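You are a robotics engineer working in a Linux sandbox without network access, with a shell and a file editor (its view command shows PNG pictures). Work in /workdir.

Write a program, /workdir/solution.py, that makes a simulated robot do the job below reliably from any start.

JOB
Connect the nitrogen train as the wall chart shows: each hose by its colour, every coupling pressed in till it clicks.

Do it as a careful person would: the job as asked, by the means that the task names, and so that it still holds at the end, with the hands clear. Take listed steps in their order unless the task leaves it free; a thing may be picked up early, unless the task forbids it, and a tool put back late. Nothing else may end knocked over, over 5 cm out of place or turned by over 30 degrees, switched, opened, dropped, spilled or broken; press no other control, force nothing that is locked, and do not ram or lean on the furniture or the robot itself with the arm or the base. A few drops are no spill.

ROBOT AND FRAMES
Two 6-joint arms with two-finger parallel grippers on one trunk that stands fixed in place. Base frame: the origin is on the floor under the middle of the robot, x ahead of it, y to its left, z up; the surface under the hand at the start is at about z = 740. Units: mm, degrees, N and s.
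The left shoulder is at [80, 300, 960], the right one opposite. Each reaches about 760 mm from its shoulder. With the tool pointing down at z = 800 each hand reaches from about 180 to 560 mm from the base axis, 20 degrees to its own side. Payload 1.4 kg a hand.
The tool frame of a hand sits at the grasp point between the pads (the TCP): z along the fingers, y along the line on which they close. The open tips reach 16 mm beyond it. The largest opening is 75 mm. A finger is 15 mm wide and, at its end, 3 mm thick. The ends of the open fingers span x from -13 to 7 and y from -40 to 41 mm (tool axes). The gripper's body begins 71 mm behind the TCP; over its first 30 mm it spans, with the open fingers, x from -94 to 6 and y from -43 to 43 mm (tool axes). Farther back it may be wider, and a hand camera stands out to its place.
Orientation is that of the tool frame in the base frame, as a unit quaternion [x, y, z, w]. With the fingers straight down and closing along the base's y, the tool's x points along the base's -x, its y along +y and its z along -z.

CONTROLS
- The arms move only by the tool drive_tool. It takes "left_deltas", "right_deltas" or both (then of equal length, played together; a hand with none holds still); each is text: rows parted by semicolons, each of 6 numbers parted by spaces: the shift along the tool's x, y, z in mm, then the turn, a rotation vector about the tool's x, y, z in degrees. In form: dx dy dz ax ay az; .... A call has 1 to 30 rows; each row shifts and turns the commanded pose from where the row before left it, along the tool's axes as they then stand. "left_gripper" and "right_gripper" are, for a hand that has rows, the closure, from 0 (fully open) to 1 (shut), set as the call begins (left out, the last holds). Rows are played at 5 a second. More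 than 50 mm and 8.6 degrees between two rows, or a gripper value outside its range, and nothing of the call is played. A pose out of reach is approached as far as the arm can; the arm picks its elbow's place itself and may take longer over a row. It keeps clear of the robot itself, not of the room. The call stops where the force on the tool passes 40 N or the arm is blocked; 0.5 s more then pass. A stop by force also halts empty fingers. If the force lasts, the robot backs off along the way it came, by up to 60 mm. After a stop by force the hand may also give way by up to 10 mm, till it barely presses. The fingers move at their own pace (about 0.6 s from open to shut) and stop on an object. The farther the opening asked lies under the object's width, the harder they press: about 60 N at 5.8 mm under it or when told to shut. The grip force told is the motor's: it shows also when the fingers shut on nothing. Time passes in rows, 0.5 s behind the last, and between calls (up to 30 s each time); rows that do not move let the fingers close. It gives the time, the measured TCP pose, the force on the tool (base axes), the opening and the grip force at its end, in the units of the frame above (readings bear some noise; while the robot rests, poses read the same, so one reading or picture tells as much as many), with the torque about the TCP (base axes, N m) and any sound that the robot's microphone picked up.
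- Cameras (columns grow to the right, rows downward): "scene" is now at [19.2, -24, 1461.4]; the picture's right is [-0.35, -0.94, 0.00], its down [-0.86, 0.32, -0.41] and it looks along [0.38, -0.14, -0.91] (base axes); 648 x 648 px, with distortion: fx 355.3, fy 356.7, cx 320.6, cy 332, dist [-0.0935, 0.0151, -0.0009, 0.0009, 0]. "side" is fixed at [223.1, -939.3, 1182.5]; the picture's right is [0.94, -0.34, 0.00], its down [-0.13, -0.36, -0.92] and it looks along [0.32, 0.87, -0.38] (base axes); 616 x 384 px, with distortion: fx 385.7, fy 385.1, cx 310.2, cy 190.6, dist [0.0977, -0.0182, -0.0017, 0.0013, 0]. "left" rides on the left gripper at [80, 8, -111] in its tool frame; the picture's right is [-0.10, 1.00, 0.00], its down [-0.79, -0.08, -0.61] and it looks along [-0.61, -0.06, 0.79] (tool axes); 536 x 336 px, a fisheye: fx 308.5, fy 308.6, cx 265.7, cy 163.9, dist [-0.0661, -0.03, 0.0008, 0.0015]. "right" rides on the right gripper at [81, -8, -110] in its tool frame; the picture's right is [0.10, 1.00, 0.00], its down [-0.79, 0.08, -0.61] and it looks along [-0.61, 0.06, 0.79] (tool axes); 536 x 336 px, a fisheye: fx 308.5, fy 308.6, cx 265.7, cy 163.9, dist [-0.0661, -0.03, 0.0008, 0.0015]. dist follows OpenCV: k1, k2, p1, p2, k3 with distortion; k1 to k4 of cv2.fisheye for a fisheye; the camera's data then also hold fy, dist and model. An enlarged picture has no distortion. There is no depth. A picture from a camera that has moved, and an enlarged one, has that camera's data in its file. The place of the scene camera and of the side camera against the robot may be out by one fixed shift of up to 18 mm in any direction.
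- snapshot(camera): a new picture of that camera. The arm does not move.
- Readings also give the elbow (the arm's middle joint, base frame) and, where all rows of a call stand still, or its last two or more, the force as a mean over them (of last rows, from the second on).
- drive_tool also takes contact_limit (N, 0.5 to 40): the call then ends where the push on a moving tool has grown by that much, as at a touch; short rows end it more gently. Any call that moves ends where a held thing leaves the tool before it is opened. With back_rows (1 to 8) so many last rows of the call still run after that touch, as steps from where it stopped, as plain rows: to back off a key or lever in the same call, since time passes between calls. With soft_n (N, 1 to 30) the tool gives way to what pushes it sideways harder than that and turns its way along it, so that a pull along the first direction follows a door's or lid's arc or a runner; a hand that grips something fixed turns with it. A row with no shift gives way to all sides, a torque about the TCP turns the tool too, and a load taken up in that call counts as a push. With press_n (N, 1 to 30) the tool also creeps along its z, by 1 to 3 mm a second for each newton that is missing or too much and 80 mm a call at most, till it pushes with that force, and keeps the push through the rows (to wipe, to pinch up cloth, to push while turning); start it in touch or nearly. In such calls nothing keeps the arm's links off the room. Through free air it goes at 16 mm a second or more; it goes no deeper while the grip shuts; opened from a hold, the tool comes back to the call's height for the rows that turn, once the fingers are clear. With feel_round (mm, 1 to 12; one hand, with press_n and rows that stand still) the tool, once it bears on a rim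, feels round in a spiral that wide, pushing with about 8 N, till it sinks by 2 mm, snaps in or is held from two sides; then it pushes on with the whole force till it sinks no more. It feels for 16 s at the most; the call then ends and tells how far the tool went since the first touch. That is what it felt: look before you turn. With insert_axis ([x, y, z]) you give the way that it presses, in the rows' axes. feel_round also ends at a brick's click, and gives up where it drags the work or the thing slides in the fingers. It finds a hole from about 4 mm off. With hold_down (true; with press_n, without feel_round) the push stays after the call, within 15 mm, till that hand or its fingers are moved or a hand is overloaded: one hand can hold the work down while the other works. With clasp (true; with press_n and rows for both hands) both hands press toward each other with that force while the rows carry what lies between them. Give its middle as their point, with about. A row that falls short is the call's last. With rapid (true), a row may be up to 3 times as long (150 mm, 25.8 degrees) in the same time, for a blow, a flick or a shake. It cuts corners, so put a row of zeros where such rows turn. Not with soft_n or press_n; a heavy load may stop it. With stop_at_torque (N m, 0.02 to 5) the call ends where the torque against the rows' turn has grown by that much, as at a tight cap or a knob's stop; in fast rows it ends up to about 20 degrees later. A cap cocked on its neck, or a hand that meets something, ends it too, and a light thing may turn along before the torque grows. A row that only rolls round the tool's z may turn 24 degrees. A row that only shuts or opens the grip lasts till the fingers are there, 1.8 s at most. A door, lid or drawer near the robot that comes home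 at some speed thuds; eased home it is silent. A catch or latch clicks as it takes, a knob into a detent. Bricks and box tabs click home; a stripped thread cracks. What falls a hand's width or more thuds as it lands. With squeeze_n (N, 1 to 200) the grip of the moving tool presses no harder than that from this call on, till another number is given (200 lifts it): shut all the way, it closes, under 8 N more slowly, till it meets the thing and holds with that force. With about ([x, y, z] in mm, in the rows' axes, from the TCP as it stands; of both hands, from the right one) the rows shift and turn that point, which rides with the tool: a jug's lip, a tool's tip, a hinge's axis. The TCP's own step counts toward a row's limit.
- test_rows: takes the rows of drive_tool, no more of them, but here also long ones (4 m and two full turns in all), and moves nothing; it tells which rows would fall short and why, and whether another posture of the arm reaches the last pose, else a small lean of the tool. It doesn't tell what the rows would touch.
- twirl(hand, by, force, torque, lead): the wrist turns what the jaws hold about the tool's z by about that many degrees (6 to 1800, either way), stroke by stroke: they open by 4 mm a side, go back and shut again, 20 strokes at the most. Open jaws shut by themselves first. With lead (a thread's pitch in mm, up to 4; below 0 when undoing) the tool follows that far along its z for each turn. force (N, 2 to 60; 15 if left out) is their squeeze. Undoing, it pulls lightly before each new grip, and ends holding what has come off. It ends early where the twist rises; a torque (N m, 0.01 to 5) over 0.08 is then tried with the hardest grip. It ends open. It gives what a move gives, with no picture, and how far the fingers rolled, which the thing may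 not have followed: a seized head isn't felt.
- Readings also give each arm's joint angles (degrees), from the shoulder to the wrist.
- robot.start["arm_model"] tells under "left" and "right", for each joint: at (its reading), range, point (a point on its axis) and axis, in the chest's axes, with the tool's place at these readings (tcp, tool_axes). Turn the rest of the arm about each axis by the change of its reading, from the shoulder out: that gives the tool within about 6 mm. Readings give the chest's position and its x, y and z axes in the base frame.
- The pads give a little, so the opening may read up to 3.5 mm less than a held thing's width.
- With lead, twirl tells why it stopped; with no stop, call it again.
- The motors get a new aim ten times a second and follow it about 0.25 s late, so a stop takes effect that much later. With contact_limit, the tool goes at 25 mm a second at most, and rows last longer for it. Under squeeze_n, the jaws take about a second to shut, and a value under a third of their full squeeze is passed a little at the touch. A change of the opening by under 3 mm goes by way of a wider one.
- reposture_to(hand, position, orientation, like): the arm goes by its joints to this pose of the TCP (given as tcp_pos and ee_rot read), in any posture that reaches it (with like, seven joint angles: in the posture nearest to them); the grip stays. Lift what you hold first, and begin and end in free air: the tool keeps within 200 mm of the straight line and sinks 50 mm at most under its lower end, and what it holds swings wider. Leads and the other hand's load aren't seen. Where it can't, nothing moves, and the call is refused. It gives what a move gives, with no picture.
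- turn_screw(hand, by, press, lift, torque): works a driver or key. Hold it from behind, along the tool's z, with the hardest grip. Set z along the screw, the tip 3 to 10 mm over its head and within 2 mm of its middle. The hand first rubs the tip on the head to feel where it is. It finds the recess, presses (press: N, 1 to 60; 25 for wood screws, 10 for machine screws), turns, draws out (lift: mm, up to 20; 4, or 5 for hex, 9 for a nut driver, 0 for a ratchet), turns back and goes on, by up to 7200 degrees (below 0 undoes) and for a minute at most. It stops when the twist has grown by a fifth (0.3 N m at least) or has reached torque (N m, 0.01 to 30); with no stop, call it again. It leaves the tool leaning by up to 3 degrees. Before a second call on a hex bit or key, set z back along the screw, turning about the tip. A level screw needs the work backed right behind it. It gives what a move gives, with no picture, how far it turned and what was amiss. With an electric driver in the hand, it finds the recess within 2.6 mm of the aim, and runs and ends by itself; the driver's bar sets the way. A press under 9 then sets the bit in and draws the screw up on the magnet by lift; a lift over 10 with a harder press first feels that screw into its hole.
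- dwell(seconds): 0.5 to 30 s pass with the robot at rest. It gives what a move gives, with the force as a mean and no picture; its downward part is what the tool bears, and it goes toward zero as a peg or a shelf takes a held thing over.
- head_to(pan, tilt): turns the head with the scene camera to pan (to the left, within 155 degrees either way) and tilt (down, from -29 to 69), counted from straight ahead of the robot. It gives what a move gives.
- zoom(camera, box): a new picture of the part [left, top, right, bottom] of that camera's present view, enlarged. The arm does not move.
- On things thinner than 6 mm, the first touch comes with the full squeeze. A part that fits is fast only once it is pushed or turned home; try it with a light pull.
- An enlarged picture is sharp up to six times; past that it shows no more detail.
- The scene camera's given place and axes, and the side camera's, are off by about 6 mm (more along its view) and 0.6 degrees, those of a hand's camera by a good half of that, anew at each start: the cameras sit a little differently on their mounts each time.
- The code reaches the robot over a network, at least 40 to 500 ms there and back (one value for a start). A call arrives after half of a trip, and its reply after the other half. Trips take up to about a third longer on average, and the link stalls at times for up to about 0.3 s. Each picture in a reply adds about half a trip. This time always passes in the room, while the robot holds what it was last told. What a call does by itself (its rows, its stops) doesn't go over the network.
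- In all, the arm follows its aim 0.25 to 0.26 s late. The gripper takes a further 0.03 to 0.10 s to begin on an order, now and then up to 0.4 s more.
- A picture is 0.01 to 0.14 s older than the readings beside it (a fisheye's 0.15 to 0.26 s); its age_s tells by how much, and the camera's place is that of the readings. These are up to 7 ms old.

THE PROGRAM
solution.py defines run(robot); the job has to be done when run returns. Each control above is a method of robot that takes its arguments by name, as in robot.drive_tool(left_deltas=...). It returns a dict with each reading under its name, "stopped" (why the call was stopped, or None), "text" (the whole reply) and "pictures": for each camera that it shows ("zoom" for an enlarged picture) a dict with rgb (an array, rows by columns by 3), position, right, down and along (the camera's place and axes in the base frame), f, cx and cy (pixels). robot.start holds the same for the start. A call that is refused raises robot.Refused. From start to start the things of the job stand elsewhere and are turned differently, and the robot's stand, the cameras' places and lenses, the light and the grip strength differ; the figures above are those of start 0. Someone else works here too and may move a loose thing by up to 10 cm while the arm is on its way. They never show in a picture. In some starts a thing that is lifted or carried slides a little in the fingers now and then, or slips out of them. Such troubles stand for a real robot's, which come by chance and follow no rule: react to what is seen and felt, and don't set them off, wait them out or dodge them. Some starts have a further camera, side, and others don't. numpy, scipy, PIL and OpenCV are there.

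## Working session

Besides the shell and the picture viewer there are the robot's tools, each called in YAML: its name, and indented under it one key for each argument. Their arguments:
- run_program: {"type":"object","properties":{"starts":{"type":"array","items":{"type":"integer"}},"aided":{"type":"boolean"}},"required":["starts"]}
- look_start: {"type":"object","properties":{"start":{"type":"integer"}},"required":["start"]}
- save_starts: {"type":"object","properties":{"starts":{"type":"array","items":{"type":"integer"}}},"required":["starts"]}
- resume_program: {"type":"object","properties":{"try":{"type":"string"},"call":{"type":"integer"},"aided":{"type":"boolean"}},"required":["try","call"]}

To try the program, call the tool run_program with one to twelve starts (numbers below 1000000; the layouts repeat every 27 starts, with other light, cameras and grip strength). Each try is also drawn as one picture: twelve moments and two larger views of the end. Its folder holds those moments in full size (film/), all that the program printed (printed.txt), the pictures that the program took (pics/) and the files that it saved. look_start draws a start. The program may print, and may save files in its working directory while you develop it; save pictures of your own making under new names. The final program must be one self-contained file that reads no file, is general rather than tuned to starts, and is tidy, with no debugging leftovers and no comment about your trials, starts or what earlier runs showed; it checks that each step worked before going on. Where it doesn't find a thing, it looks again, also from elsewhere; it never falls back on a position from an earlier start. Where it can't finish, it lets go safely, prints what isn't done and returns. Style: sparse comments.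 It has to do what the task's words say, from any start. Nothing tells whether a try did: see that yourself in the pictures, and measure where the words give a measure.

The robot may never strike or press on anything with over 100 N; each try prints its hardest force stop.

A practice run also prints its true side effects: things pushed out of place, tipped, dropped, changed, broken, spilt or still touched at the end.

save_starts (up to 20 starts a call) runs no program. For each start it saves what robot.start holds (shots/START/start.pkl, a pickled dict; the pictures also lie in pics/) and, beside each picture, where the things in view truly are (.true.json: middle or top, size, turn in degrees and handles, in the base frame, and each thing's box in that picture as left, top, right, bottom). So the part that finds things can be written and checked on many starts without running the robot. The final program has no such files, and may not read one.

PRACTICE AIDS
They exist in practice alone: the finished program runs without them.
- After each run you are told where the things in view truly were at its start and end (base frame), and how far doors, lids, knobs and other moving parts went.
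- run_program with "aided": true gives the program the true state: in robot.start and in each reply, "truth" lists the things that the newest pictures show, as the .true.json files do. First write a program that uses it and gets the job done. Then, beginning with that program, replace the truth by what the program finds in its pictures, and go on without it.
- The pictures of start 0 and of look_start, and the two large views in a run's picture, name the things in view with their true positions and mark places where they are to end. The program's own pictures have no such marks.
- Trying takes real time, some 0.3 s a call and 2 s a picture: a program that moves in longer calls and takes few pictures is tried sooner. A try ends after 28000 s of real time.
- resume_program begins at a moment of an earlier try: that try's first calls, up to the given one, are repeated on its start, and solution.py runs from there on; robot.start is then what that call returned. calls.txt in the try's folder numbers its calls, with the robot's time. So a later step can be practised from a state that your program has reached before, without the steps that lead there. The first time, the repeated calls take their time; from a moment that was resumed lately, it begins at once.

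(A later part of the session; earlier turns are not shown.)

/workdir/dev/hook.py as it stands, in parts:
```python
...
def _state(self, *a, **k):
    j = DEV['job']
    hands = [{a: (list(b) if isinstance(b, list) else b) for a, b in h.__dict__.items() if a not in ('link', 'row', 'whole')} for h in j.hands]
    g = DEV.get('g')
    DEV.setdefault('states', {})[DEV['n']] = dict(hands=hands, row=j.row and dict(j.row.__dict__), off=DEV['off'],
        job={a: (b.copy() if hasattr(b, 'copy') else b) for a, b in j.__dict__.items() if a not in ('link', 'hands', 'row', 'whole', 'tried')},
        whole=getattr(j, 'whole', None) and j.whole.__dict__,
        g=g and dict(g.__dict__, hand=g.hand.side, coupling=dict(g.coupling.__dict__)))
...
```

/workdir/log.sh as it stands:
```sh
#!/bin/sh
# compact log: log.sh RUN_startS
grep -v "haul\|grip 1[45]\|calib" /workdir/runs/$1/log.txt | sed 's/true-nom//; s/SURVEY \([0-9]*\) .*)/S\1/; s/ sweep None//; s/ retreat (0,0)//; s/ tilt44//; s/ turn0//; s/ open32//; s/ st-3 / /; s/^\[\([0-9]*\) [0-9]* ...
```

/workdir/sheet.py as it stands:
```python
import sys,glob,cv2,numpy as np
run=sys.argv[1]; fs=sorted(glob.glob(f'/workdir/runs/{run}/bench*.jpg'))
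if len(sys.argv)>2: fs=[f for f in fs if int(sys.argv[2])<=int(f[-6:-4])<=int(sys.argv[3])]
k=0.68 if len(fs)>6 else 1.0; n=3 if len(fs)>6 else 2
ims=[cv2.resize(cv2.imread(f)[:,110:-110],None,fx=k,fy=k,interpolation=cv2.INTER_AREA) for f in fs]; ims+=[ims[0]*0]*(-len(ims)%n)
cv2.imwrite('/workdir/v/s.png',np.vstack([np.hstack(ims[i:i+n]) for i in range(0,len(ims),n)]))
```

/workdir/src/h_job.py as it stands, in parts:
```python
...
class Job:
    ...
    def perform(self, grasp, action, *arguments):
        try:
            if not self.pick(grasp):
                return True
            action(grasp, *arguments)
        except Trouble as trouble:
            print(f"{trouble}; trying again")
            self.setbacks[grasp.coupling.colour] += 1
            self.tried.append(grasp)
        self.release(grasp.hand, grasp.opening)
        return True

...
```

run_program:
  starts: [287,314,341,368,275,302,329,356,283,296,295,288]
  aided: true

```text
start 287: the program ran to its end; ended at 900 s after 550 calls; force stops 0; side effects: none; picture: runs/038_start287/film.png
truly, at the start (base frame, mm): blue hose middle [331.0, 63.0, 743.0]; blue coupling middle [433.0, 86.0, 747.0], turned -91.0 degrees; blue coupling middle [432.0, 36.0, 747.0], turned -91.0 degrees; red hose middle [348.0, 283.0, 743.0]; red coupling middle [451.0, 304.0, 747.0], turned -92.0 degrees; red coupling middle [449.0, 254.0, 747.0], turned -92.0 degrees; yellow hose middle [338.0, -154.0, 746.0]; yellow coupling middle [435.0, -144.0, 748.0], turned -97.0 degrees; yellow coupling middle [441.0, -170.0, 747.0], turned -87.0 degrees; green hose middle [297.0, -128.0, 745.0]; green coupling middle [356.0, -37.0, 747.0], turned -44.0 degrees; green coupling middle [368.0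, -67.0, 747.0], turned -34.0 degrees; black hose middle [242.0, -373.0, 743.0]; black coupling middle [322.0, -305.0, 747.0], turned -63.0 degrees; black coupling middle [344.0, -349.0, 747.0], turned -63.0 degrees
truly, at the end (base frame, mm): blue hose middle [400.0, 232.0, 764.0]; blue coupling middle [498.0, 313.0, 782.0], turned -88.0 degrees; blue coupling middle [498.0, 153.0, 782.0], turned -92.0 degrees; red hose middle [406.0, 153.0, 768.0]; red coupling middle [498.0, 261.0, 782.0], turned -89.0 degrees; red coupling middle [498.0, 44.0, 781.0], turned -92.0 degrees; yellow hose middle [408.0, -130.0, 769.0]; yellow coupling middle [498.0, -9.0, 782.0], turned -88.0 degrees; yellow coupling middle [498.0, -226.0, 782.0], turned -91.0 degrees; green hose middle [407.0, -172.0, 765.0]; green coupling middle [498.0, -92.0, 782.0], turned -89.0 degrees; green coupling middle [498.0, -278.0, 782.0], turned -93.0 degrees; black hose middle [411.0, -264.0, 768.0]; black coupling middle [498.0, -144.0, 781.0], turned -88.0 degrees; black coupling middle [498.0, -387.0, 782.0], turned -93.0 degrees
clicked 10 setbacks {'yellow': 0.5, 'red': 0.5, 'green': 1.5} steps 14 real 2150

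start 314: the program crashed; ended at 1205 s after 761 calls; force stops 0; side effects: none; picture: runs/038_start314/film.png
truly, at the start (base frame, mm): blue hose middle [331.0, 63.0, 743.0]; blue coupling middle [433.0, 86.0, 747.0], turned -91.0 degrees; blue coupling middle [432.0, 36.0, 747.0], turned -91.0 degrees; red hose middle [348.0, 283.0, 743.0]; red coupling middle [451.0, 304.0, 747.0], turned -92.0 degrees; red coupling middle [449.0, 254.0, 747.0], turned -92.0 degrees; yellow hose middle [338.0, -154.0, 746.0]; yellow coupling middle [435.0, -144.0, 748.0], turned -97.0 degrees; yellow coupling middle [441.0, -170.0, 747.0], turned -87.0 degrees; green hose middle [297.0, -128.0, 745.0]; green coupling middle [356.0, -37.0, 747.0], turned -44.0 degrees; green coupling middle [368.0, -67.0, 747.0], turned -34.0 degrees; black hose middle [242.0, -373.0, 743.0]; black coupling middle [322.0, -305.0, 747.0], turned -63.0 degrees; black coupling middle [344.0, -349.0, 747.0], turned -63.0 degrees
truly, at the end (base frame, mm): blue hose middle [400.0, 233.0, 764.0]; blue coupling middle [498.0, 313.0, 782.0], turned -88.0 degrees; blue coupling middle [498.0, 153.0, 782.0], turned -92.0 degrees; red hose middle [406.0, 153.0, 769.0]; red coupling middle [498.0, 261.0, 782.0], turned -88.0 degrees; red coupling middle [498.0, 44.0, 782.0], turned -92.0 degrees; yellow hose middle [406.0, -116.0, 769.0]; yellow coupling middle [498.0, -9.0, 782.0], turned -88.0 degrees; yellow coupling middle [498.0, -226.0, 782.0], turned -92.0 degrees; green hose middle [402.0, -186.0, 764.0]; green coupling middle [497.0, -92.0, 782.0], turned -88.0 degrees; green coupling middle [498.0, -278.0, 782.0], turned -92.0 degrees; black hose middle [411.0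, -267.0, 772.0]; black coupling middle [498.0, -144.0, 782.0], turned -88.0 degrees; black coupling middle [498.0, -387.0, 782.0], turned -92.0 degrees; funnel middle [-10.0, 790.0, 962.0], turned -160.0 degrees
Traceback (most recent call last):
  File "solution.py", line 1859, in run
    finally: finish(DEV['job'], t)
             ~~~~~~^^^^^^^^^^^^^^^
  File "solution.py", line 1852, in finish
    sys.stdout.flush(); pickle.dump(DEV['states'], open('states.pkl', 'wb'))
                        ~~~~~~~~~~~^^^^^^^^^^^^^^^^^^^^^^^^^^^^^^^^^^^^^^^^^
_pickle.PicklingError: Can't pickle <class '<run_path>.Coupling'>: import of module '<run_path>' failed

start 341: the program crashed; ended at 802 s after 545 calls; force stops 0; side effects: none; picture: runs/038_start341/film.png
truly, at the start (base frame, mm): blue hose middle [331.0, 63.0, 743.0]; blue coupling middle [433.0, 86.0, 747.0], turned -91.0 degrees; blue coupling middle [432.0, 36.0, 747.0], turned -91.0 degrees; red hose middle [348.0, 283.0, 743.0]; red coupling middle [451.0, 304.0, 747.0], turned -92.0 degrees; red coupling middle [449.0, 254.0, 747.0], turned -92.0 degrees; yellow hose middle [338.0, -154.0, 746.0]; yellow coupling middle [435.0, -144.0, 748.0], turned -97.0 degrees; yellow coupling middle [441.0, -170.0, 747.0], turned -87.0 degrees; green hose middle [297.0, -128.0, 745.0]; green coupling middle [356.0, -37.0, 747.0], turned -44.0 degrees; green coupling middle [368.0, -67.0, 747.0], turned -34.0 degrees; black hose middle [242.0, -373.0, 743.0]; black coupling middle [322.0, -305.0, 747.0], turned -63.0 degrees; black coupling middle [344.0, -349.0, 747.0], turned -63.0 degrees
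truly, at the end (base frame, mm): blue hose middle [400.0, 233.0, 764.0]; blue coupling middle [498.0, 313.0, 782.0], turned -88.0 degrees; blue coupling middle [498.0, 153.0, 782.0], turned -92.0 degrees; red hose middle [406.0, 154.0, 768.0]; red coupling middle [498.0, 261.0, 782.0], turned -89.0 degrees; red coupling middle [498.0, 44.0, 782.0], turned -92.0 degrees; yellow hose middle [407.0, -128.0, 769.0]; yellow coupling middle [498.0, -9.0, 781.0], turned -88.0 degrees; yellow coupling middle [498.0, -226.0, 781.0], turned -92.0 degrees; green hose middle [406.0, -166.0, 767.0]; green coupling middle [497.0, -92.0, 782.0], turned -88.0 degrees; green coupling middle [498.0, -278.0, 782.0], turned -93.0 degrees; black hose middle [410.0, -266.0, 774.0]; black coupling middle [498.0, -144.0, 782.0], turned -87.0 degrees; black coupling middle [498.0, -387.0, 782.0], turned -92.0 degrees
Traceback (most recent call last):
  File "solution.py", line 1859, in run
    finally: finish(DEV['job'], t)
             ~~~~~~^^^^^^^^^^^^^^^
  File "solution.py", line 1852, in finish
    sys.stdout.flush(); pickle.dump(DEV['states'], open('states.pkl', 'wb'))
                        ~~~~~~~~~~~^^^^^^^^^^^^^^^^^^^^^^^^^^^^^^^^^^^^^^^^^
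_pickle.PicklingError: Can't pickle <class '<run_path>.Coupling'>: import of module '<run_path>' failed

start 368: the program ran to its end; ended at 841 s after 494 calls; force stops 0; side effects: none; picture: runs/038_start368/film.png
truly, at the start (base frame, mm): blue hose middle [331.0, 63.0, 743.0]; blue coupling middle [433.0, 86.0, 747.0], turned -91.0 degrees; blue coupling middle [432.0, 36.0, 747.0], turned -91.0 degrees; red hose middle [348.0, 283.0, 743.0]; red coupling middle [451.0, 304.0, 747.0], turned -92.0 degrees; red coupling middle [449.0, 254.0, 747.0], turned -92.0 degrees; yellow hose middle [338.0, -154.0, 746.0]; yellow coupling middle [435.0, -144.0, 748.0], turned -97.0 degrees; yellow coupling middle [441.0, -170.0, 747.0], turned -87.0 degrees; green hose middle [297.0, -128.0, 745.0]; green coupling middle [356.0, -37.0, 747.0], turned -44.0 degrees; green coupling middle [368.0, -67.0, 747.0], turned -34.0 degrees; black hose middle [242.0, -373.0, 743.0]; black coupling middle [322.0, -305.0, 747.0], turned -63.0 degrees; black coupling middle [344.0, -349.0, 747.0], turned -63.0 degrees
truly, at the end (base frame, mm): blue hose middle [400.0, 233.0, 764.0]; blue coupling middle [498.0, 313.0, 782.0], turned -88.0 degrees; blue coupling middle [498.0, 153.0, 782.0], turned -92.0 degrees; red hose middle [406.0, 153.0, 769.0]; red coupling middle [498.0, 261.0, 782.0], turned -89.0 degrees; red coupling middle [498.0, 44.0, 782.0], turned -91.0 degrees; yellow hose middle [406.0, -116.0, 768.0]; yellow coupling middle [498.0, -9.0, 782.0], turned -89.0 degrees; yellow coupling middle [498.0, -226.0, 782.0], turned -92.0 degrees; green hose middle [403.0, -184.0, 761.0]; green coupling middle [498.0, -92.0, 781.0], turned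 -89.0 degrees; green coupling middle [498.0, -278.0, 781.0], turned -92.0 degrees; black hose middle [411.0, -266.0, 767.0]; black coupling middle [498.0, -144.0, 781.0], turned -88.0 degrees; black coupling middle [498.0, -387.0, 782.0], turned -93.0 degrees
clicked 10 setbacks {'yellow': 1.0, 'red': 0.5, 'green': 1.5} steps 16 real 1862

start 275: the program ran to its end; ended at 618 s after 465 calls; force stops 0; side effects: none; picture: runs/038_start275/film.png
truly, at the start (base frame, mm): blue hose middle [391.0, 27.0, 743.0]; blue coupling middle [483.0, 76.0, 747.0], turned -76.0 degrees; blue coupling middle [495.0, 27.0, 747.0], turned -76.0 degrees; red hose middle [370.0, 266.0, 743.0]; red coupling middle [465.0, 222.0, 747.0], turned -129.0 degrees; red coupling middle [433.0, 183.0, 747.0], turned -129.0 degrees; yellow hose middle [430.0, -153.0, 749.0]; yellow coupling middle [534.0, -183.0, 747.0], turned -125.0 degrees; yellow coupling middle [505.0, -224.0, 747.0], turned -125.0 degrees; green hose middle [381.0, -140.0, 743.0]; green coupling middle [454.0, -65.0, 747.0], turned -58.0 degrees; green coupling middle [481.0, -107.0, 747.0], turned -58.0 degrees; black hose middle [420.0, -291.0, 743.0]; black coupling middle [524.0, -278.0, 747.0], turned -97.0 degrees; black coupling middle [518.0, -327.0, 747.0], turned -97.0 degrees
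truly, at the end (base frame, mm): blue hose middle [458.0, 158.0, 766.0]; blue coupling middle [548.0, 263.0, 782.0], turned -88.0 degrees; blue coupling middle [548.0, 102.0, 782.0], turned -90.0 degrees; red hose middle [457.0, 112.0, 767.0]; red coupling middle [548.0, 211.0, 782.0], turned -88.0 degrees; red coupling middle [548.0, -6.0, 782.0], turned -92.0 degrees; yellow hose middle [455.0, -172.0, 767.0]; yellow coupling middle [547.0, -59.0, 782.0], turned -88.0 degrees; yellow coupling middle [548.0, -276.0, 782.0], turned -91.0 degrees; green hose middle [460.0, -255.0, 772.0]; green coupling middle [548.0, -142.0, 782.0], turned -89.0 degrees; green coupling middle [548.0, -328.0, 782.0], turned -90.0 degrees; black hose middle [461.0, -307.0, 769.0]; black coupling middle [546.0, -194.0, 782.0], turned -88.0 degrees; black coupling middle [548.0, -436.0, 782.0], turned -93.0 degrees
clicked 10 setbacks {'blue': 2.5, 'green': 0.5} steps 14 real 1523

start 302: the program ran to its end; ended at 593 s after 395 calls; force stops 0; side effects: none; picture: runs/038_start302/film.png
truly, at the start (base frame, mm): blue hose middle [391.0, 27.0, 743.0]; blue coupling middle [483.0, 76.0, 747.0], turned -76.0 degrees; blue coupling middle [495.0, 27.0, 747.0], turned -76.0 degrees; red hose middle [370.0, 266.0, 743.0]; red coupling middle [465.0, 222.0, 747.0], turned -129.0 degrees; red coupling middle [433.0, 183.0, 747.0], turned -129.0 degrees; yellow hose middle [430.0, -153.0, 749.0]; yellow coupling middle [534.0, -183.0, 747.0], turned -125.0 degrees; yellow coupling middle [505.0, -224.0, 747.0], turned -125.0 degrees; green hose middle [381.0, -140.0, 743.0]; green coupling middle [454.0, -65.0, 747.0], turned -58.0 degrees; green coupling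 middle [481.0, -107.0, 747.0], turned -58.0 degrees; black hose middle [420.0, -291.0, 743.0]; black coupling middle [524.0, -278.0, 747.0], turned -97.0 degrees; black coupling middle [518.0, -327.0, 747.0], turned -97.0 degrees
truly, at the end (base frame, mm): blue hose middle [458.0, 158.0, 766.0]; blue coupling middle [548.0, 263.0, 782.0], turned -88.0 degrees; blue coupling middle [548.0, 102.0, 782.0], turned -89.0 degrees; red hose middle [457.0, 112.0, 767.0]; red coupling middle [548.0, 211.0, 782.0], turned -88.0 degrees; red coupling middle [548.0, -6.0, 782.0], turned -92.0 degrees; yellow hose middle [456.0, -172.0, 767.0]; yellow coupling middle [548.0, -59.0, 782.0], turned -88.0 degrees; yellow coupling middle [548.0, -276.0, 782.0], turned -91.0 degrees; green hose middle [460.0, -255.0, 771.0]; green coupling middle [548.0, -142.0, 782.0], turned -88.0 degrees; green coupling middle [548.0, -328.0, 782.0], turned -90.0 degrees; black hose middle [461.0, -307.0, 768.0]; black coupling middle [547.0, -194.0, 782.0], turned -88.0 degrees; black coupling middle [548.0, -436.0, 782.0], turned -93.0 degrees; funnel middle [40.0, 740.0, 962.0], turned -160.0 degrees
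clicked 10 setbacks {'blue': 0.5, 'green': 0.5} steps 12 real 1441

start 329: the program ran to its end; ended at 612 s after 449 calls; force stops 0; side effects: none; picture: runs/038_start329/film.png
truly, at the start (base frame, mm): blue hose middle [391.0, 27.0, 743.0]; blue coupling middle [483.0, 76.0, 747.0], turned -76.0 degrees; blue coupling middle [495.0, 27.0, 747.0], turned -76.0 degrees; red hose middle [370.0, 266.0, 743.0]; red coupling middle [465.0, 222.0, 747.0], turned -129.0 degrees; red coupling middle [433.0, 183.0, 747.0], turned -129.0 degrees; yellow hose middle [430.0, -153.0, 749.0]; yellow coupling middle [534.0, -183.0, 747.0], turned -125.0 degrees; yellow coupling middle [505.0, -224.0, 747.0], turned -125.0 degrees; green hose middle [381.0, -140.0, 743.0]; green coupling middle [454.0, -65.0, 747.0], turned -58.0 degrees; green coupling middle [481.0, -107.0, 747.0], turned -58.0 degrees; black hose middle [420.0, -291.0, 743.0]; black coupling middle [524.0, -278.0, 747.0], turned -97.0 degrees; black coupling middle [518.0, -327.0, 747.0], turned -97.0 degrees
truly, at the end (base frame, mm): blue hose middle [458.0, 158.0, 766.0]; blue coupling middle [548.0, 263.0, 782.0], turned -88.0 degrees; blue coupling middle [548.0, 102.0, 782.0], turned -90.0 degrees; red hose middle [457.0, 112.0, 767.0]; red coupling middle [548.0, 211.0, 782.0], turned -89.0 degrees; red coupling middle [548.0, -6.0, 782.0], turned -92.0 degrees; yellow hose middle [456.0, -172.0, 767.0]; yellow coupling middle [548.0, -59.0, 782.0], turned -87.0 degrees; yellow coupling middle [548.0, -276.0, 782.0], turned -91.0 degrees; green hose middle [459.0, -250.0, 772.0]; green coupling middle [548.0, -142.0, 782.0], turned -89.0 degrees; green coupling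 middle [548.0, -328.0, 782.0], turned -90.0 degrees; black hose middle [462.0, -303.0, 770.0]; black coupling middle [548.0, -194.0, 782.0], turned -88.0 degrees; black coupling middle [548.0, -436.0, 782.0], turned -93.0 degrees
clicked 10 setbacks {'blue': 0.5, 'green': 1.5} steps 13 real 1552

start 356: the program ran to its end; ended at 530 s after 386 calls; force stops 0; side effects: none; picture: runs/038_start356/film.png
truly, at the start (base frame, mm): blue hose middle [391.0, 27.0, 743.0]; blue coupling middle [483.0, 76.0, 747.0], turned -76.0 degrees; blue coupling middle [495.0, 27.0, 747.0], turned -76.0 degrees; red hose middle [370.0, 266.0, 743.0]; red coupling middle [465.0, 222.0, 747.0], turned -129.0 degrees; red coupling middle [433.0, 183.0, 747.0], turned -129.0 degrees; yellow hose middle [430.0, -153.0, 749.0]; yellow coupling middle [534.0, -183.0, 747.0], turned -125.0 degrees; yellow coupling middle [505.0, -224.0, 747.0], turned -125.0 degrees; green hose middle [381.0, -140.0, 743.0]; green coupling middle [454.0, -65.0, 747.0], turned -58.0 degrees; green coupling middle [481.0, -107.0, 747.0], turned -58.0 degrees; black hose middle [420.0, -291.0, 743.0]; black coupling middle [524.0, -278.0, 747.0], turned -97.0 degrees; black coupling middle [518.0, -327.0, 747.0], turned -97.0 degrees
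truly, at the end (base frame, mm): blue hose middle [450.0, 183.0, 763.0]; blue coupling middle [548.0, 263.0, 782.0], turned -89.0 degrees; blue coupling middle [548.0, 103.0, 781.0], turned -91.0 degrees; red hose middle [457.0, 103.0, 766.0]; red coupling middle [548.0, 211.0, 782.0], turned -89.0 degrees; red coupling middle [548.0, -6.0, 781.0], turned -91.0 degrees; yellow hose middle [456.0, -172.0, 767.0]; yellow coupling middle [547.0, -59.0, 782.0], turned -88.0 degrees; yellow coupling middle [548.0, -276.0, 782.0], turned -92.0 degrees; green hose middle [460.0, -254.0, 771.0]; green coupling middle [548.0, -142.0, 782.0], turned -89.0 degrees; green coupling middle [548.0, -328.0, 782.0], turned -90.0 degrees; black hose middle [461.0, -308.0, 769.0]; black coupling middle [548.0, -194.0, 782.0], turned -88.0 degrees; black coupling middle [548.0, -437.0, 782.0], turned -93.0 degrees
clicked 10 setbacks {'red': 0.5, 'green': 0.5} steps 12 real 1395

start 283: the program ran to its end; ended at 676 s after 429 calls; force stops 0; side effects: none; picture: runs/038_start283/film.png
truly, at the start (base frame, mm): blue hose middle [365.0, 68.0, 743.0]; blue coupling middle [458.0, 117.0, 747.0], turned -76.0 degrees; blue coupling middle [470.0, 69.0, 747.0], turned -76.0 degrees; red hose middle [339.0, 187.0, 743.0]; red coupling middle [431.0, 237.0, 747.0], turned -75.0 degrees; red coupling middle [444.0, 189.0, 747.0], turned -75.0 degrees; yellow hose middle [282.0, -162.0, 745.0]; yellow coupling middle [378.0, -129.0, 748.0], turned -85.0 degrees; yellow coupling middle [389.0, -172.0, 747.0], turned -82.0 degrees; green hose middle [323.0, -83.0, 743.0]; green coupling middle [400.0, -11.0, 747.0], turned -61.0 degrees; green coupling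 middle [424.0, -55.0, 747.0], turned -60.0 degrees; black hose middle [367.0, -257.0, 743.0]; black coupling middle [473.0, -241.0, 747.0], turned -95.0 degrees; black coupling middle [465.0, -290.0, 747.0], turned -93.0 degrees
truly, at the end (base frame, mm): blue hose middle [408.0, 208.0, 765.0]; blue coupling middle [498.0, 313.0, 782.0], turned -88.0 degrees; blue coupling middle [498.0, 152.0, 782.0], turned -90.0 degrees; red hose middle [407.0, 163.0, 766.0]; red coupling middle [498.0, 261.0, 782.0], turned -89.0 degrees; red coupling middle [498.0, 44.0, 782.0], turned -93.0 degrees; yellow hose middle [417.0, -141.0, 771.0]; yellow coupling middle [498.0, -9.0, 782.0], turned -87.0 degrees; yellow coupling middle [498.0, -227.0, 782.0], turned -90.0 degrees; green hose middle [402.0, -186.0, 766.0]; green coupling middle [498.0, -92.0, 781.0], turned -88.0 degrees; green coupling middle [498.0, -278.0, 782.0], turned -91.0 degrees; black hose middle [417.0, -250.0, 768.0]; black coupling middle [497.0, -144.0, 782.0], turned -90.0 degrees; black coupling middle [498.0, -386.0, 782.0], turned -93.0 degrees
clicked 10 setbacks {'black': 2, 'yellow': 1.0, 'blue': 0.5} steps 15 real 1573

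start 296: the program crashed; ended at 647 s after 483 calls; force stops 0; side effects: none; picture: runs/038_start296/film.png
truly, at the start (base frame, mm): blue hose middle [280.0, 99.0, 743.0]; blue coupling middle [376.0, 141.0, 747.0], turned -80.0 degrees; blue coupling middle [384.0, 92.0, 747.0], turned -80.0 degrees; red hose middle [233.0, 253.0, 743.0]; red coupling middle [337.0, 260.0, 747.0], turned -100.0 degrees; red coupling middle [329.0, 210.0, 747.0], turned -100.0 degrees; yellow hose middle [305.0, -93.0, 747.0]; yellow coupling middle [406.0, -129.0, 748.0], turned -122.0 degrees; yellow coupling middle [376.0, -163.0, 747.0], turned -119.0 degrees; green hose middle [301.0, -80.0, 743.0]; green coupling middle [363.0, 0.0, 747.0], turned -55.0 degrees; green coupling middle [408.0, -43.0, 747.0], turned -58.0 degrees; black hose middle [331.0, -253.0, 743.0]; black coupling middle [435.0, -240.0, 747.0], turned -97.0 degrees; black coupling middle [429.0, -289.0, 747.0], turned -96.0 degrees
truly, at the end (base frame, mm): blue hose middle [350.0, 232.0, 765.0]; blue coupling middle [448.0, 313.0, 782.0], turned -88.0 degrees; blue coupling middle [448.0, 153.0, 782.0], turned -90.0 degrees; red hose middle [356.0, 153.0, 769.0]; red coupling middle [448.0, 261.0, 782.0], turned -89.0 degrees; red coupling middle [448.0, 44.0, 781.0], turned -92.0 degrees; yellow hose middle [357.0, -118.0, 762.0]; yellow coupling middle [448.0, -9.0, 782.0], turned -88.0 degrees; yellow coupling middle [448.0, -226.0, 782.0], turned -92.0 degrees; green hose middle [355.0, -181.0, 764.0]; green coupling middle [448.0, -92.0, 782.0], turned -88.0 degrees; green coupling middle [448.0, -278.0, 782.0], turned -91.0 degrees; black hose middle [363.0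, -267.0, 761.0]; black coupling middle [447.0, -144.0, 781.0], turned -88.0 degrees; black coupling middle [448.0, -387.0, 782.0], turned -93.0 degrees
Traceback (most recent call last):
  File "solution.py", line 1859, in run
    finally: finish(DEV['job'], t)
             ~~~~~~^^^^^^^^^^^^^^^
  File "solution.py", line 1852, in finish
    sys.stdout.flush(); pickle.dump(DEV['states'], open('states.pkl', 'wb'))
                        ~~~~~~~~~~~^^^^^^^^^^^^^^^^^^^^^^^^^^^^^^^^^^^^^^^^^
_pickle.PicklingError: Can't pickle <class '<run_path>.Coupling'>: import of module '<run_path>' failed

start 295: the program ran to its end; ended at 513 s after 353 calls; force stops 0; side effects: none; picture: runs/038_start295/film.png
truly, at the start (base frame, mm): blue hose middle [373.0, 80.0, 747.0]; blue coupling middle [480.0, 61.0, 748.0], turned -112.0 degrees; blue coupling middle [455.0, 28.0, 747.0], turned -106.0 degrees; red hose middle [368.0, 124.0, 743.0]; red coupling middle [446.0, 195.0, 747.0], turned -61.0 degrees; red coupling middle [470.0, 151.0, 747.0], turned -61.0 degrees; yellow hose middle [326.0, -212.0, 743.0]; yellow coupling middle [400.0, -187.0, 747.0], turned -52.0 degrees; yellow coupling middle [431.0, -227.0, 747.0], turned -52.0 degrees; green hose middle [369.0, -90.0, 743.0]; green coupling middle [449.0, -22.0, 747.0], turned -64.0 degrees; green coupling middle [471.0, -67.0, 747.0], turned -64.0 degrees; black hose middle [274.0, -286.0, 743.0]; black coupling middle [378.0, -281.0, 747.0], turned -102.0 degrees; black coupling middle [368.0, -330.0, 747.0], turned -102.0 degrees
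truly, at the end (base frame, mm): blue hose middle [400.0, 234.0, 764.0]; blue coupling middle [498.0, 313.0, 782.0], turned -88.0 degrees; blue coupling middle [498.0, 153.0, 782.0], turned -91.0 degrees; red hose middle [406.0, 153.0, 768.0]; red coupling middle [498.0, 261.0, 782.0], turned -89.0 degrees; red coupling middle [498.0, 44.0, 781.0], turned -92.0 degrees; yellow hose middle [410.0, -125.0, 763.0]; yellow coupling middle [498.0, -9.0, 782.0], turned -88.0 degrees; yellow coupling middle [498.0, -227.0, 782.0], turned -90.0 degrees; green hose middle [408.0, -163.0, 763.0]; green coupling middle [498.0, -92.0, 781.0], turned -90.0 degrees; green coupling middle [498.0, -277.0, 782.0], turned -93.0 degrees; black hose middle [411.0, -263.0, 769.0]; black coupling middle [498.0, -144.0, 782.0], turned -89.0 degrees; black coupling middle [498.0, -387.0, 782.0], turned -91.0 degrees; funnel middle [-10.0, 790.0, 962.0], turned -160.0 degrees
clicked 10 setbacks {'blue': 1} steps 11 real 1249

start 288: the program crashed; ended at 765 s after 479 calls; force stops 0; side effects: none; picture: runs/038_start288/film.png
truly, at the start (base frame, mm): blue hose middle [250.0, 140.0, 745.0]; blue coupling middle [335.0, 209.0, 747.0], turned -61.0 degrees; blue coupling middle [345.0, 164.0, 748.0], turned -60.0 degrees; red hose middle [330.0, 274.0, 743.0]; red coupling middle [432.0, 273.0, 747.0], turned -96.0 degrees; red coupling middle [426.0, 223.0, 747.0], turned -96.0 degrees; yellow hose middle [299.0, -159.0, 745.0]; yellow coupling middle [390.0, -99.0, 747.0], turned -67.0 degrees; yellow coupling middle [394.0, -138.0, 748.0], turned -63.0 degrees; green hose middle [263.0, 39.0, 746.0]; green coupling middle [353.0, 75.0, 747.0], turned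 -84.0 degrees; green coupling middle [373.0, 32.0, 747.0], turned -83.0 degrees; black hose middle [315.0, -257.0, 746.0]; black coupling middle [398.0, -204.0, 747.0], turned -72.0 degrees; black coupling middle [425.0, -244.0, 747.0], turned -73.0 degrees
truly, at the end (base frame, mm): blue hose middle [350.0, 284.0, 764.0]; blue coupling middle [448.0, 363.0, 782.0], turned -90.0 degrees; blue coupling middle [448.0, 203.0, 781.0], turned -91.0 degrees; red hose middle [355.0, 210.0, 768.0]; red coupling middle [448.0, 311.0, 782.0], turned -89.0 degrees; red coupling middle [448.0, 94.0, 782.0], turned -93.0 degrees; yellow hose middle [357.0, -69.0, 763.0]; yellow coupling middle [448.0, 41.0, 782.0], turned -89.0 degrees; yellow coupling middle [448.0, -176.0, 781.0], turned -92.0 degrees; green hose middle [353.0, -136.0, 762.0]; green coupling middle [448.0, -42.0, 782.0], turned -89.0 degrees; green coupling middle [448.0, -228.0, 782.0], turned -91.0 degrees; black hose middle [362.0, -217.0, 767.0]; black coupling middle [448.0, -94.0, 782.0], turned -88.0 degrees; black coupling middle [448.0, -337.0, 782.0], turned -91.0 degrees
Traceback (most recent call last):
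  File "solution.py", line 1859, in run
    finally: finish(DEV['job'], t)
             ~~~~~~^^^^^^^^^^^^^^^
  File "solution.py", line 1852, in finish
    sys.stdout.flush(); pickle.dump(DEV['states'], open('states.pkl', 'wb'))
                        ~~~~~~~~~~~^^^^^^^^^^^^^^^^^^^^^^^^^^^^^^^^^^^^^^^^^
_pickle.PicklingError: Can't pickle <class '<run_path>.Coupling'>: import of module '<run_path>' failed
```

```bash
cd /workdir; sed -i "s/'row', 'whole', 'tried')}/'row', 'whole', 'tried', 'doubted')}/" dev/hook.py; for r in 314 341 296 288 287 275 283; do echo == $r; ./log.sh 038_start$r 130 | sed 's/ [0-9]:1[0-9]\.[05]//g' | awk '/probe/{n++; if(/SNAP/){printf "|p%d ok", n; n=0}; next} {if(n){printf "|p%d",n; n=0}; if($2 ~ /^S[0-9]/) printf "\n"; else printf "|%s",$0}' | sed 's/  */ /g; s/ route [46]//; s/; trying again//; s/ False//; s/ True/ L/' | grep -v "PLUG[^|]*|p[12] ok$" | cut -c1-260; echo; done; tail -3 runs/038_start275/log.txt
```

```text
== 314

|47 LAY right yellow(79,-431,-6) open25 cost4
|112 LAY left red(66,-34,-4) cost-5
|129 LAY right green(139,-347,54) st-26 open22 cost7|136 grip 7.7 miss [ 0.6 -0.3 0.4] [ 0.4 -0.4 0.4] yaw 1 pitch -0
|145 PLUG right black(172,-639,26) turn18 open36 cost4 9|148 seen 0.83 [-4.9 -2.1 0. 1. ]|p1 ok
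|235 PLUG left red(41,-89,-10) cost-4 3 L|246 ! None stopped in row 1 (left hand): the held thing left the tool; the commanded pose is now the measured one []|the left arm: stopped in row 1 (left hand): the held thing left the tool; the commanded pose is now t
|253 PLUG left red(42,-80,-8) st-6 cost10 3 L|p12|the red coupling did not click
|372 PLUG left red(29,-93,-12) st-6 cost15 3 L|p4 ok
|480 PRESS right green(29,-379,0) open30 cost0 route 0|489 pressed 21N:6.0 []
|496 PRESS right green(28,-379,0) open30 cost0 route 0|the coupling slipped out of the fingers
|509 PRESS right black(29,-431,0) open30 cost0 route 0|520 pressed 21N:5.3 []
|527 PRESS right black(24,-431,0) open30 cost0 route 0|536 settle 5 [6. 3.5 9.3] load [-0. 1.7 0.1 1.4 -0.1 0. ]|the fingers did not get down beside the black coupling
|543 LAY right yellow(27,-444,-64) st-135 turn180 open22 cost52|546 seen 0.99 [-1.8 3.1 0. -9. ]|549 grip 4.1 miss [-0.8 -1.2 0.5] [ 2.6 -48.8 2.6] yaw -11 pitch 8
|557 LAY right yellow(76,-429,-92) st-26 open22 cost13 sweep (0,0) retreat (-25,0)|561 seen 0.77 [ 4.3 4.7 0. -6.5]
|566 LAY right yellow(76,-429,-92) st-26 open22 cost13 sweep (0,0) retreat (-26,0)|578 grip 4.6 miss [2.3 0.5 0.6] [15. 9.9 3.5] yaw 14 pitch -4
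|626 LAY right yellow(37,-408,-20) st-26 open22 cost11 sweep (0,0)|639 grip 5.0 miss [-1.7 -1.6 -0.1] [4.8 3. 3. ] yaw 5 pitch 5
|649 LAY right yellow(69,-446,-46) st-45 open22 cost19 retreat (-44,0)|652 seen 0.93 [-0. 2.8 0. 1.5]|657 grip 5.0 miss [ 2.3 -0.9 0.2] [-2.2 1.8 1.4] yaw 5 pitch 7
|668 PLUG right yellow(87,-456,-54) st1 cost18 sweep (4,-7) retreat (0,-7) 7 L|681 settle 5 [4.3 1.6 2.5] load [ 0.7 0.4 0.7 2.1 -4.3 0.4]|p8 ok|761 SURVEY 25 |Done: every coupling has clicked into the port that the chart names.

== 341

|47 LAY right yellow(79,-430,-5) open25 cost4
|95 PLUG left blue(103,-115,-55) cost-3 2 L|97 locate 3 [ 2.9 -0.2 -0.6 0.1 0. 0.1]|p1 ok
|119 LAY left red(66,-34,-3) cost-5
|134 LAY right green(139,-344,55) open25 cost5
|149 PLUG right black(174,-638,27) turn18 open36 cost3 9|152 seen 0.78 [-3.1 -4.1 0. 2.5]
|267 PLUG right green(93,-473,1) cost-0 sweep (0,0) 8|270 seen 0.75 [-1. 0.5 0. 0. ]|p1 ok
|302 PLUG right green(149,-367,79) cost-2 5 L|p12|418 ! thud None []|the green coupling did not click
|458 PLUG right yellow(68,-467,-31) st1 cost-2 7|461 seen 0.75 [-2.3 0.9 0. 0. ]|468 settle 5 [3.9 3. 3.3] load [-0.1 1. 0.4 3.5 -1.3 -1. ]|469 grip 13.5 miss [3.9 3. 3.3] [-0.8 3.4 -1.6] yaw -3 pitch -3|p1 ok
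|486 LAY right yellow(49,-419,21) st-45 tilt30 open22 cost37 sweep (-16,0) retreat (-77,0)|499 grip 4.6 miss [-1. -0.6 0.5] [ 4.4 1.6 -0.2] yaw 2 pitch -1
|510 PLUG right yellow(79,-375,47) st-6 cost28 sweep (-32,0) retreat (-58,0) 4 L|p1 ok|545 SURVEY 17 |Done: every coupling has clicked into the port that the chart names.

== 296

|113 LAY left red(129,-28,-10) tilt15 cost1 sweep (0,0)|116 seen 0.91 [4. 0.2 0. 0. ]
|159 PLUG right black(58,-560,32) cost-5 6 L|162 seen 0.71 [ 1.3 -0.8 0. 4. ]|p1 ok
|246 PLUG left red(100,-29,-8) cost-5 1|248 locate 2 [ 0.4 3.7 -0.2 0.1 0. 0.1]|249 seen 0.87 [-0.4 3. 0. -1.5]|p1 ok
|333 LAY right green(36,-464,16) st-26 open22 cost6|339 grip 4.9 miss [ 0.8 -1. 0.8] [ 1.7 -2.2 -0.8] yaw -9 pitch 5
|349 LAY right green(50,-446,44) st-26 open22 cost11 sweep (0,0) retreat (-13,0)|352 seen 0.87 [ 3.5 -0.6 0. 6.5]|362 settle 5 [5.6 0.2 4.2] load [-0.6 0.4 -0.1 4.1 -0.6 -0.2]|363 grip 0.0 miss [5.6 0.2 4.2] [-0.8 8.6 -0.4] yaw 25 pitch -13|the fingers missed 
|370 LAY right green(53,-428,68) st-26 open22 cost37 sweep (-16,0) retreat (-61,0)|391 settle 5 [3.5 0.9 2.8] load [ 0.3 0.5 0.8 4.9 -1.1 -0.1]|392 grip 0.0 miss [3.5 0.9 2.8] [13.3 -7.2 -0.4] yaw 10 pitch -13|the fingers missed the green coupling
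|399 LAY right green(42,-425,64) st-26 open22 cost88 sweep (-24,0) retreat (-64,0)|402 seen 0.89 [ 4.3 0.4 0. -1.5]|415 grip 0.0 miss [2.2 0.2 1.7] [23.5 -4.8 1.8] yaw -8 pitch 11|the fingers missed the green coupling
|422 LAY right green(37,-422,62) st-135 tilt0 open22 cost55 retreat (-11,0)|425 seen 0.19 [-6.6 3.9 0. -1. ]
|429 LAY right green(37,-422,62) st-135 tilt0 open22 cost55 retreat (-9,0)|435 grip 4.7 miss [-1.5 -0.4 -0.5] [1.4 9. 4.3] yaw -18 pitch 18
|444 PLUG right green(94,-436,74) cost14 sweep (0,8) retreat (0,8) 5 L|447 seen 0.58 [ 4. 7.9 0. -1.5]
|451 PLUG right green(94,-436,76) cost14 sweep (0,8) retreat (0,8) 5 L|p1|483 SURVEY 19 |Done: every coupling has clicked into the port that the chart names.

== 288

|47 LAY left blue(120,-176,30) tilt0 turn180 cost1|51 seen 0.96 [-7.1 1.8 0. -1.5]
|56 LAY right yellow(71,-478,26) cost-3
|71 LAY left blue(120,-176,30) tilt0 turn180 cost1|75 seen 0.96 [-6.6 2.6 0. -1.5]
|163 PLUG right green(169,-371,88) st1 cost1 5 L|166 seen 0.93 [ 6.9 2.2 0. -3. ]|p1 ok
|189 LAY left blue(169,-208,32) tilt15 turn20 open36 cost12
|322 LAY right black(24,-608,-4) st-26 open22 cost4|325 seen 0.72 [-1.9 -1.6 0. 1.5]|328 grip 4.6 miss [-1.8 0.3 -0.9] [ 5.4 1. -0.8] yaw 3 pitch -0
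|368 LAY right black(28,-474,44) st-170 open22 cost62|371 seen 0.87 [-6.2 1.3 10. -7. ]
|375 LAY right black(33,-477,37) st-170 open22 cost62|380 grip 4.6 miss [-1. -0.6 0.2] [ 7. 2.7 -7. ] yaw -1 pitch 15
|390 PLUG right black(85,-481,72) cost-3 6 L|393 seen 0.89 [ 0.7 5.1 10. -12. ]
|397 PLUG right black(90,-478,60) cost-3 6 L|403 grip 13.1 miss [-0.1 -0.5 0.2] [ 1.7 0.1 -1.5] yaw 6 pitch 10|p8 ok|479 SURVEY 19 |Done: every coupling has clicked into the port that the chart names.

== 287

|47 LAY right yellow(78,-430,-5) open25 cost3
|111 LAY left red(67,-35,-5) cost-5
|125 LAY right green(139,-348,53) open25 cost4
|249 PLUG right green(94,-476,-5) cost-0 sweep (0,0) 8|262 settle 5 [3.2 0.3 2.9] load [-0. 0.3 0.2 3.4 -0.1 0.1]|p1 ok
|284 PLUG right green(146,-371,81) cost-2 5 L|p12|397 ! thud None []|the green coupling did not click
|404 PLUG right green(133,-373,75) cost6 5 L|p7 ok
|480 PLUG right yellow(60,-411,3) cost1 sweep (0,-0) 7|493 settle 5 [1.6 1.1 2.9] load [0.3 0.3 0.3 3.7 0.7 0.2]|p1 ok
|515 PLUG right yellow(63,-412,31) st-6 cost2 sweep (0,-0) 4 L|p1 ok|550 SURVEY 15 |Done: every coupling has clicked into the port that the chart names.|550 clicked 10 setbacks {'yellow': 0.5, 'red': 0.5, 'green': 1.5} steps 14 real 2150

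== 275

|70 PLUG right yellow(52,-436,18) cost-4 4 L|73 seen 0.97 [-4.3 -0.2 0. 1. ]|p4 ok
|120 PLUG left blue(81,-162,16) cost-2 0|129 ! None stopped in row 1 (left hand): the held thing left the tool; the commanded pose is now the measured one []|the left arm: stopped in row 1 (left hand): the held thing left the tool; the commanded pose is now th
|161 PLUG right black(68,-555,36) cost-6 6 L|164 seen 0.83 [-5.2 -1.2 0. 4. ]|p1 ok
|211 PLUG left red(99,-104,52) cost-3 1 L|p4 ok
|302 LAY right green(46,-474,20) st-26 open22 cost5|308 grip 7.9 miss [ 0.5 -0.5 0.9] [-3.1 -3.5 0.6] yaw -12 pitch 7
|318 PLUG right green(75,-446,50) cost20 sweep (-24,0) retreat (-46,0) 5 L|321 seen 0.90 [ 1. 2.8 0. -9.5]|338 settle 5 [4.2 0.1 2.7] load [ 0.5 0.6 1.1 6.1 -1.3 -0.4]|p1 ok
|362 LAY left blue(85,-157,16) st-26 open22 cost8|371 grip 7.9 miss [-0.7 0.4 0.7] [-0.7 -0.7 -1. ] yaw -1 pitch -1
|381 PLUG left blue(68,-198,-28) cost-1 2|395 ! None stopped in row 3 (left hand): the held thing left the tool; the commanded pose is now the measured one []|the left arm: stopped in row 3 (left hand): the held thing left the tool; the commanded pose is now t
|437 PLUG left blue(46,-67,16) cost-4 0 L|p1 ok|465 SURVEY 15 |Done: every coupling has clicked into the port that the chart names.|465 clicked 10 setbacks {'blue': 2.5, 'green': 0.5} steps 14 real 1523

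== 283

|174 PRESS right black(34,-431,0) open30 cost0 route 0|181 grip 3.2 miss [1.1 0.1 1.2] [18.1 0.7 -2.9] yaw -1 pitch -8|the fingers missed the black coupling
|188 PRESS right black(34,-431,0) open30 cost0 route 0|193 grip 3.6 miss [-0.4 1.4 -0.3] [19.5 0.2 -1.3] yaw -0 pitch -9|the fingers missed the black coupling
|226 LAY right yellow(36,-443,16) st-26 open22 cost13 sweep (0,0) retreat (-34,0)|239 settle 5 [3.4 0.1 2.9] load [ 0.1 1.1 -0.3 2.6 -1.3 0.1]|240 grip 4.6 miss [3.4 0.1 2.9] [ 2.7 -2.8 -0.1] yaw -7 pitch 0
|249 LAY right yellow(35,-461,8) st-26 open22 cost5|259 grip 4.7 miss [-1.3 -1.2 0.6] [3.5 0.2 0.9] yaw -3 pitch 1
|269 PLUG right green(168,-419,82) cost-3 5 L|p5 ok
|327 PLUG right yellow(51,-451,16) st-6 cost3 sweep (0,0) retreat (-11,0) 4 L|340 settle 5 [ 1.9 -0.4 2.8] load [ 0.2 1.5 0. 0.9 -0.3 0.2]|p1 ok
|363 LAY left blue(57,-171,16) cost-2
|402 PLUG left blue(40,-70,12) cost-4 0 L|p1 ok|429 SURVEY 16 |Done: every coupling has clicked into the port that the chart names.|429 clicked 10 setbacks {'black': 2, 'yellow': 1.0, 'blue': 0.5} steps 15 real 1573

[465 617s] SURVEY 15  1:12.0 3:12.0 4:11.0 7:12.5 5:12.0 8:12.0 0:11.5 2:12.0 6:13.0 9:13.5 
Done: every coupling has clicked into the port that the chart names.
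[465 617s] clicked 10 setbacks {'blue': 2.5, 'green': 0.5} steps 14 real 1523
```

```bash
cd /workdir; ./log.sh 038_start314 140 | sed -n '/^4[0-9][0-9] S/,/^55/p' | head -32; ./log.sh 038_start287 140 | sed -n '/^284/,/^48/p'; ./log.sh 038_start283 140 | sed -n '/^1[2-9][0-9] /p'; python3 sheet.py 038_start314 11 19; grep -o '"centre": \[[^]]*\]' shots/0/pics/000_scene.true.json | head -3
```

```text
422 S12 1:11.5 3:11.5 0:11.0 2:11.5 6:12.0 9:12.0 
422 PLUG right green(92,-478,0) cost0 sweep (0,0) 8 False route 6
446    probe 8 -0.1,-0.3 -> 0.6,2.2 3N:6.2 12N:13.6 21N:17.0 pull 2.1  [-1.1  0.8 -1.9] yaw 2 pitch -1 SNAP
452 S13 1:11.5 3:11.5 8:11.5 0:11.0 2:11.5 6:12.5 9:12.0 
452 PLUG right green(147,-370,78) cost-2 5 True route 4
473    probe 5 0.1,0.4 -> -0.9,0.7 3N:2.1 12N:5.6 21N:10.5 24N:10.8 pull 1.5  [ 1.6 -0.4  0.9] yaw 1 pitch -4 SNAP
480 S14 1:11.5 3:11.5 5:1.5 8:11.5 0:11.0 2:11.5 6:15.0 9:12.0 
480 PRESS right green(29,-379,0) open30 cost0 route 0
489    pressed 21N:6.0 []
496 S15 1:11.5 3:11.5 5:3.0 8:11.5 0:11.0 2:11.5 6:14.5 9:12.0 
496 PRESS right green(28,-379,0) open30 cost0 route 0
the coupling slipped out of the fingers; trying again
509 S16 1:11.5 3:11.5 5:10.0 8:12.0 0:11.0 2:11.5 6:1.5|0.70 9:12.0 
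509 PRESS right black(29,-431,0) open30 cost0 route 0
520    pressed 21N:5.3 []
527 S17 1:12.0 3:11.5 5:10.0 8:12.0 0:11.0 2:11.5 6:6.5|0.72 9:12.0 
527 PRESS right black(24,-431,0) open30 cost0 route 0
536    settle 5 [6.  3.5 9.3] load [-0.   1.7  0.1  1.4 -0.1  0. ]
the fingers did not get down beside the black coupling; trying again
543 S18 1:11.5 3:11.5 5:-1.5 8:12.0 0:11.0 2:11.5 6:5.5 9:12.0 
543 LAY right yellow(27,-444,-64) st-135 turn180 open22 cost52 route 4
546    seen 0.99 [-1.8  3.1  0.  -9. ]
549    grip 4.1 miss [-0.8 -1.2  0.5]  [  2.6 -48.8   2.6] yaw -11 pitch 8
557 S19 1:12.0 3:11.5 5:10.5 8:12.0 0:11.0 2:11.5 6:12.0 9:12.0 
284 S11 1:12.5 3:11.5 8:11.5 0:11.5 2:11.5 6:12.5 9:12.5 
284 PLUG right green(146,-371,81) cost-2 5 True route 4
304    probe 5 -0.7,1.7 -> -0.5,3.7 3N:2.7 12N:4.4 0N:2.0 pull 0.6  [-2.9  0.2  1.4] yaw -1 pitch -4 
312    probe 5 -0.8,-0.6 -> 0.2,0.7 3N:4.0 12N:5.3 0N:2.8 pull 1.9  [-3.  -2.1  0.6] yaw -0 pitch -4 
320    probe 5 -3.1,-0.3 -> -2.3,1.3 3N:3.9 12N:5.4 0N:2.8 pull 2.5  [-2.2 -1.7  1.2] yaw -1 pitch -4 
331    probe 5 -1.7,-3.5 -> -1.0,-2.0 3N:5.2 12N:11.3 21N:11.9 24N:12.2 26N:12.5 29N:13.2 pull 1.7  [-2.6 -2.2  0.6] yaw -1 pitch -5 
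339    probe 5 1.7,1.3 -> 4.2,2.8 3N:3.8 12N:5.1 0N:3.0 pull 9.7  [-1.5 -3.1  0.6] yaw -1 pitch -11 
347    probe 5 -4.6,3.3 -> -3.8,3.7 3N:3.7 12N:5.0 0N:2.5 pull 2.2  [-1.8 -2.   0.7] yaw -0 pitch -5 
355    probe 5 -0.8,5.2 -> -0.2,6.2 3N:2.8 12N:4.9 0N:2.5 pull 2.3  [-2.8 -1.9  0.5] yaw -1 pitch -4 
363    probe 5 1.4,-1.8 -> 1.2,0.1 3N:4.1 12N:5.0 0N:2.8 pull 2.2  [-2.1 -2.2  0.4] yaw -1 pitch -4 
371    probe 5 -4.7,-2.2 -> -3.9,-1.7 3N:2.3 12N:4.2 0N:1.2 pull 2.2  [-1.9 -2.5  1.1] yaw -1 pitch -4 
379    probe 5 1.7,-3.8 -> 1.4,-2.4 3N:4.0 12N:5.2 0N:2.5 pull 1.9  [-2.4 -1.4  1.1] yaw -1 pitch -4 
387    probe 5 2.1,3.5 -> 2.1,4.9 3N:4.1 12N:5.3 0N:2.9 pull 2.1  [-2.8 -1.6  0.9] yaw -1 pitch -4 
395    probe 5 -3.3,5.4 -> -4.0,6.1 3N:3.8 12N:5.1 0N:2.8 pull 2.5  [-2.  -1.8  0.7] yaw -0 pitch -5 
397   ! thud None []
the green coupling did not click; trying again
404 S12 1:12.5 3:11.5 8:11.5 0:11.5 2:11.5 6:12.0 9:12.5 
404 PLUG right green(133,-373,75) cost6 5 True route 4
424    probe 5 -0.7,1.7 -> -0.7,2.2 3N:3.2 12N:4.5 0N:2.1 pull 1.4  [-2.5 -0.2  2. ] yaw 0 pitch -3 
432    probe 5 -0.7,-1.0 -> -1.8,-0.2 3N:3.4 12N:4.5 0N:2.2 pull 2.3  [-1.1 -3.2  0.8] yaw -0 pitch -9 
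440    probe 5 -0.2,4.2 -> -0.8,5.2 3N:3.2 12N:4.4 0N:1.8 pull 2.6  [-2.  -3.   1.1] yaw -1 pitch -7 
448    probe 5 2.3,-0.5 -> 1.0,-0.2 3N:3.4 12N:4.8 0N:1.8 pull 2.4  [-1.2 -2.8  1.2] yaw -1 pitch -7 
456    probe 5 -2.8,2.2 -> -3.2,2.6 3N:3.3 12N:4.3 0N:2.0 pull 2.2  [-0.9 -3.   1.3] yaw -1 pitch -9 
464    probe 5 3.0,2.7 -> 3.1,3.6 3N:3.3 12N:4.3 0N:1.7 pull 2.3  [-1.6 -2.7  0.5] yaw -1 pitch -7 
474    probe 5 -0.3,-4.0 -> -0.4,-2.5 3N:4.4 12N:10.6 21N:11.3 24N:10.7 26N:14.8 pull 2.6  [-1.2 -2.9  1. ] yaw -1 pitch -9 SNAP
480 S13 1:12.0 3:11.5 5:11.5 8:11.5 0:11.5 2:11.5 6:12.0 9:12.5 
137    probe 9 -0.2,0.6 -> 1.6,1.0 3N:2.2 12N:7.2 21N:11.1 pull 0.7  [ 3.4  2.5 -0.4] yaw -1 pitch -6 SNAP
143 S5 1:12.0 3:11.0 6:12.0 9:11.5 
143 PLUG right yellow(127,-459,8) cost7 sweep (-7,4) retreat (-26,4) 7 False route 6
168    probe 7 0.5,0.8 -> -0.1,1.1 3N:4.2 12N:11.1 21N:15.2 pull 0.3  [-2.2  1.7 -0.1] yaw 0 pitch -1 SNAP
174 S6 1:12.0 3:11.0 7:12.0 6:-3.0 9:11.5 
174 PRESS right black(34,-431,0) open30 cost0 route 0
181    grip 3.2 miss [1.1 0.1 1.2]  [18.1  0.7 -2.9] yaw -1 pitch -8
188 S7 1:12.0 3:11.0 7:12.0 6:-3.0 9:12.0 
188 PRESS right black(34,-431,0) open30 cost0 route 0
193    grip 3.6 miss [-0.4  1.4 -0.3]  [19.5  0.2 -1.3] yaw -0 pitch -9
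"centre": [230.0, 51.0, 743.0]
"centre": [332.0, 77.0, 747.0]
"centre": [332.0, 27.0, 747.0]
```

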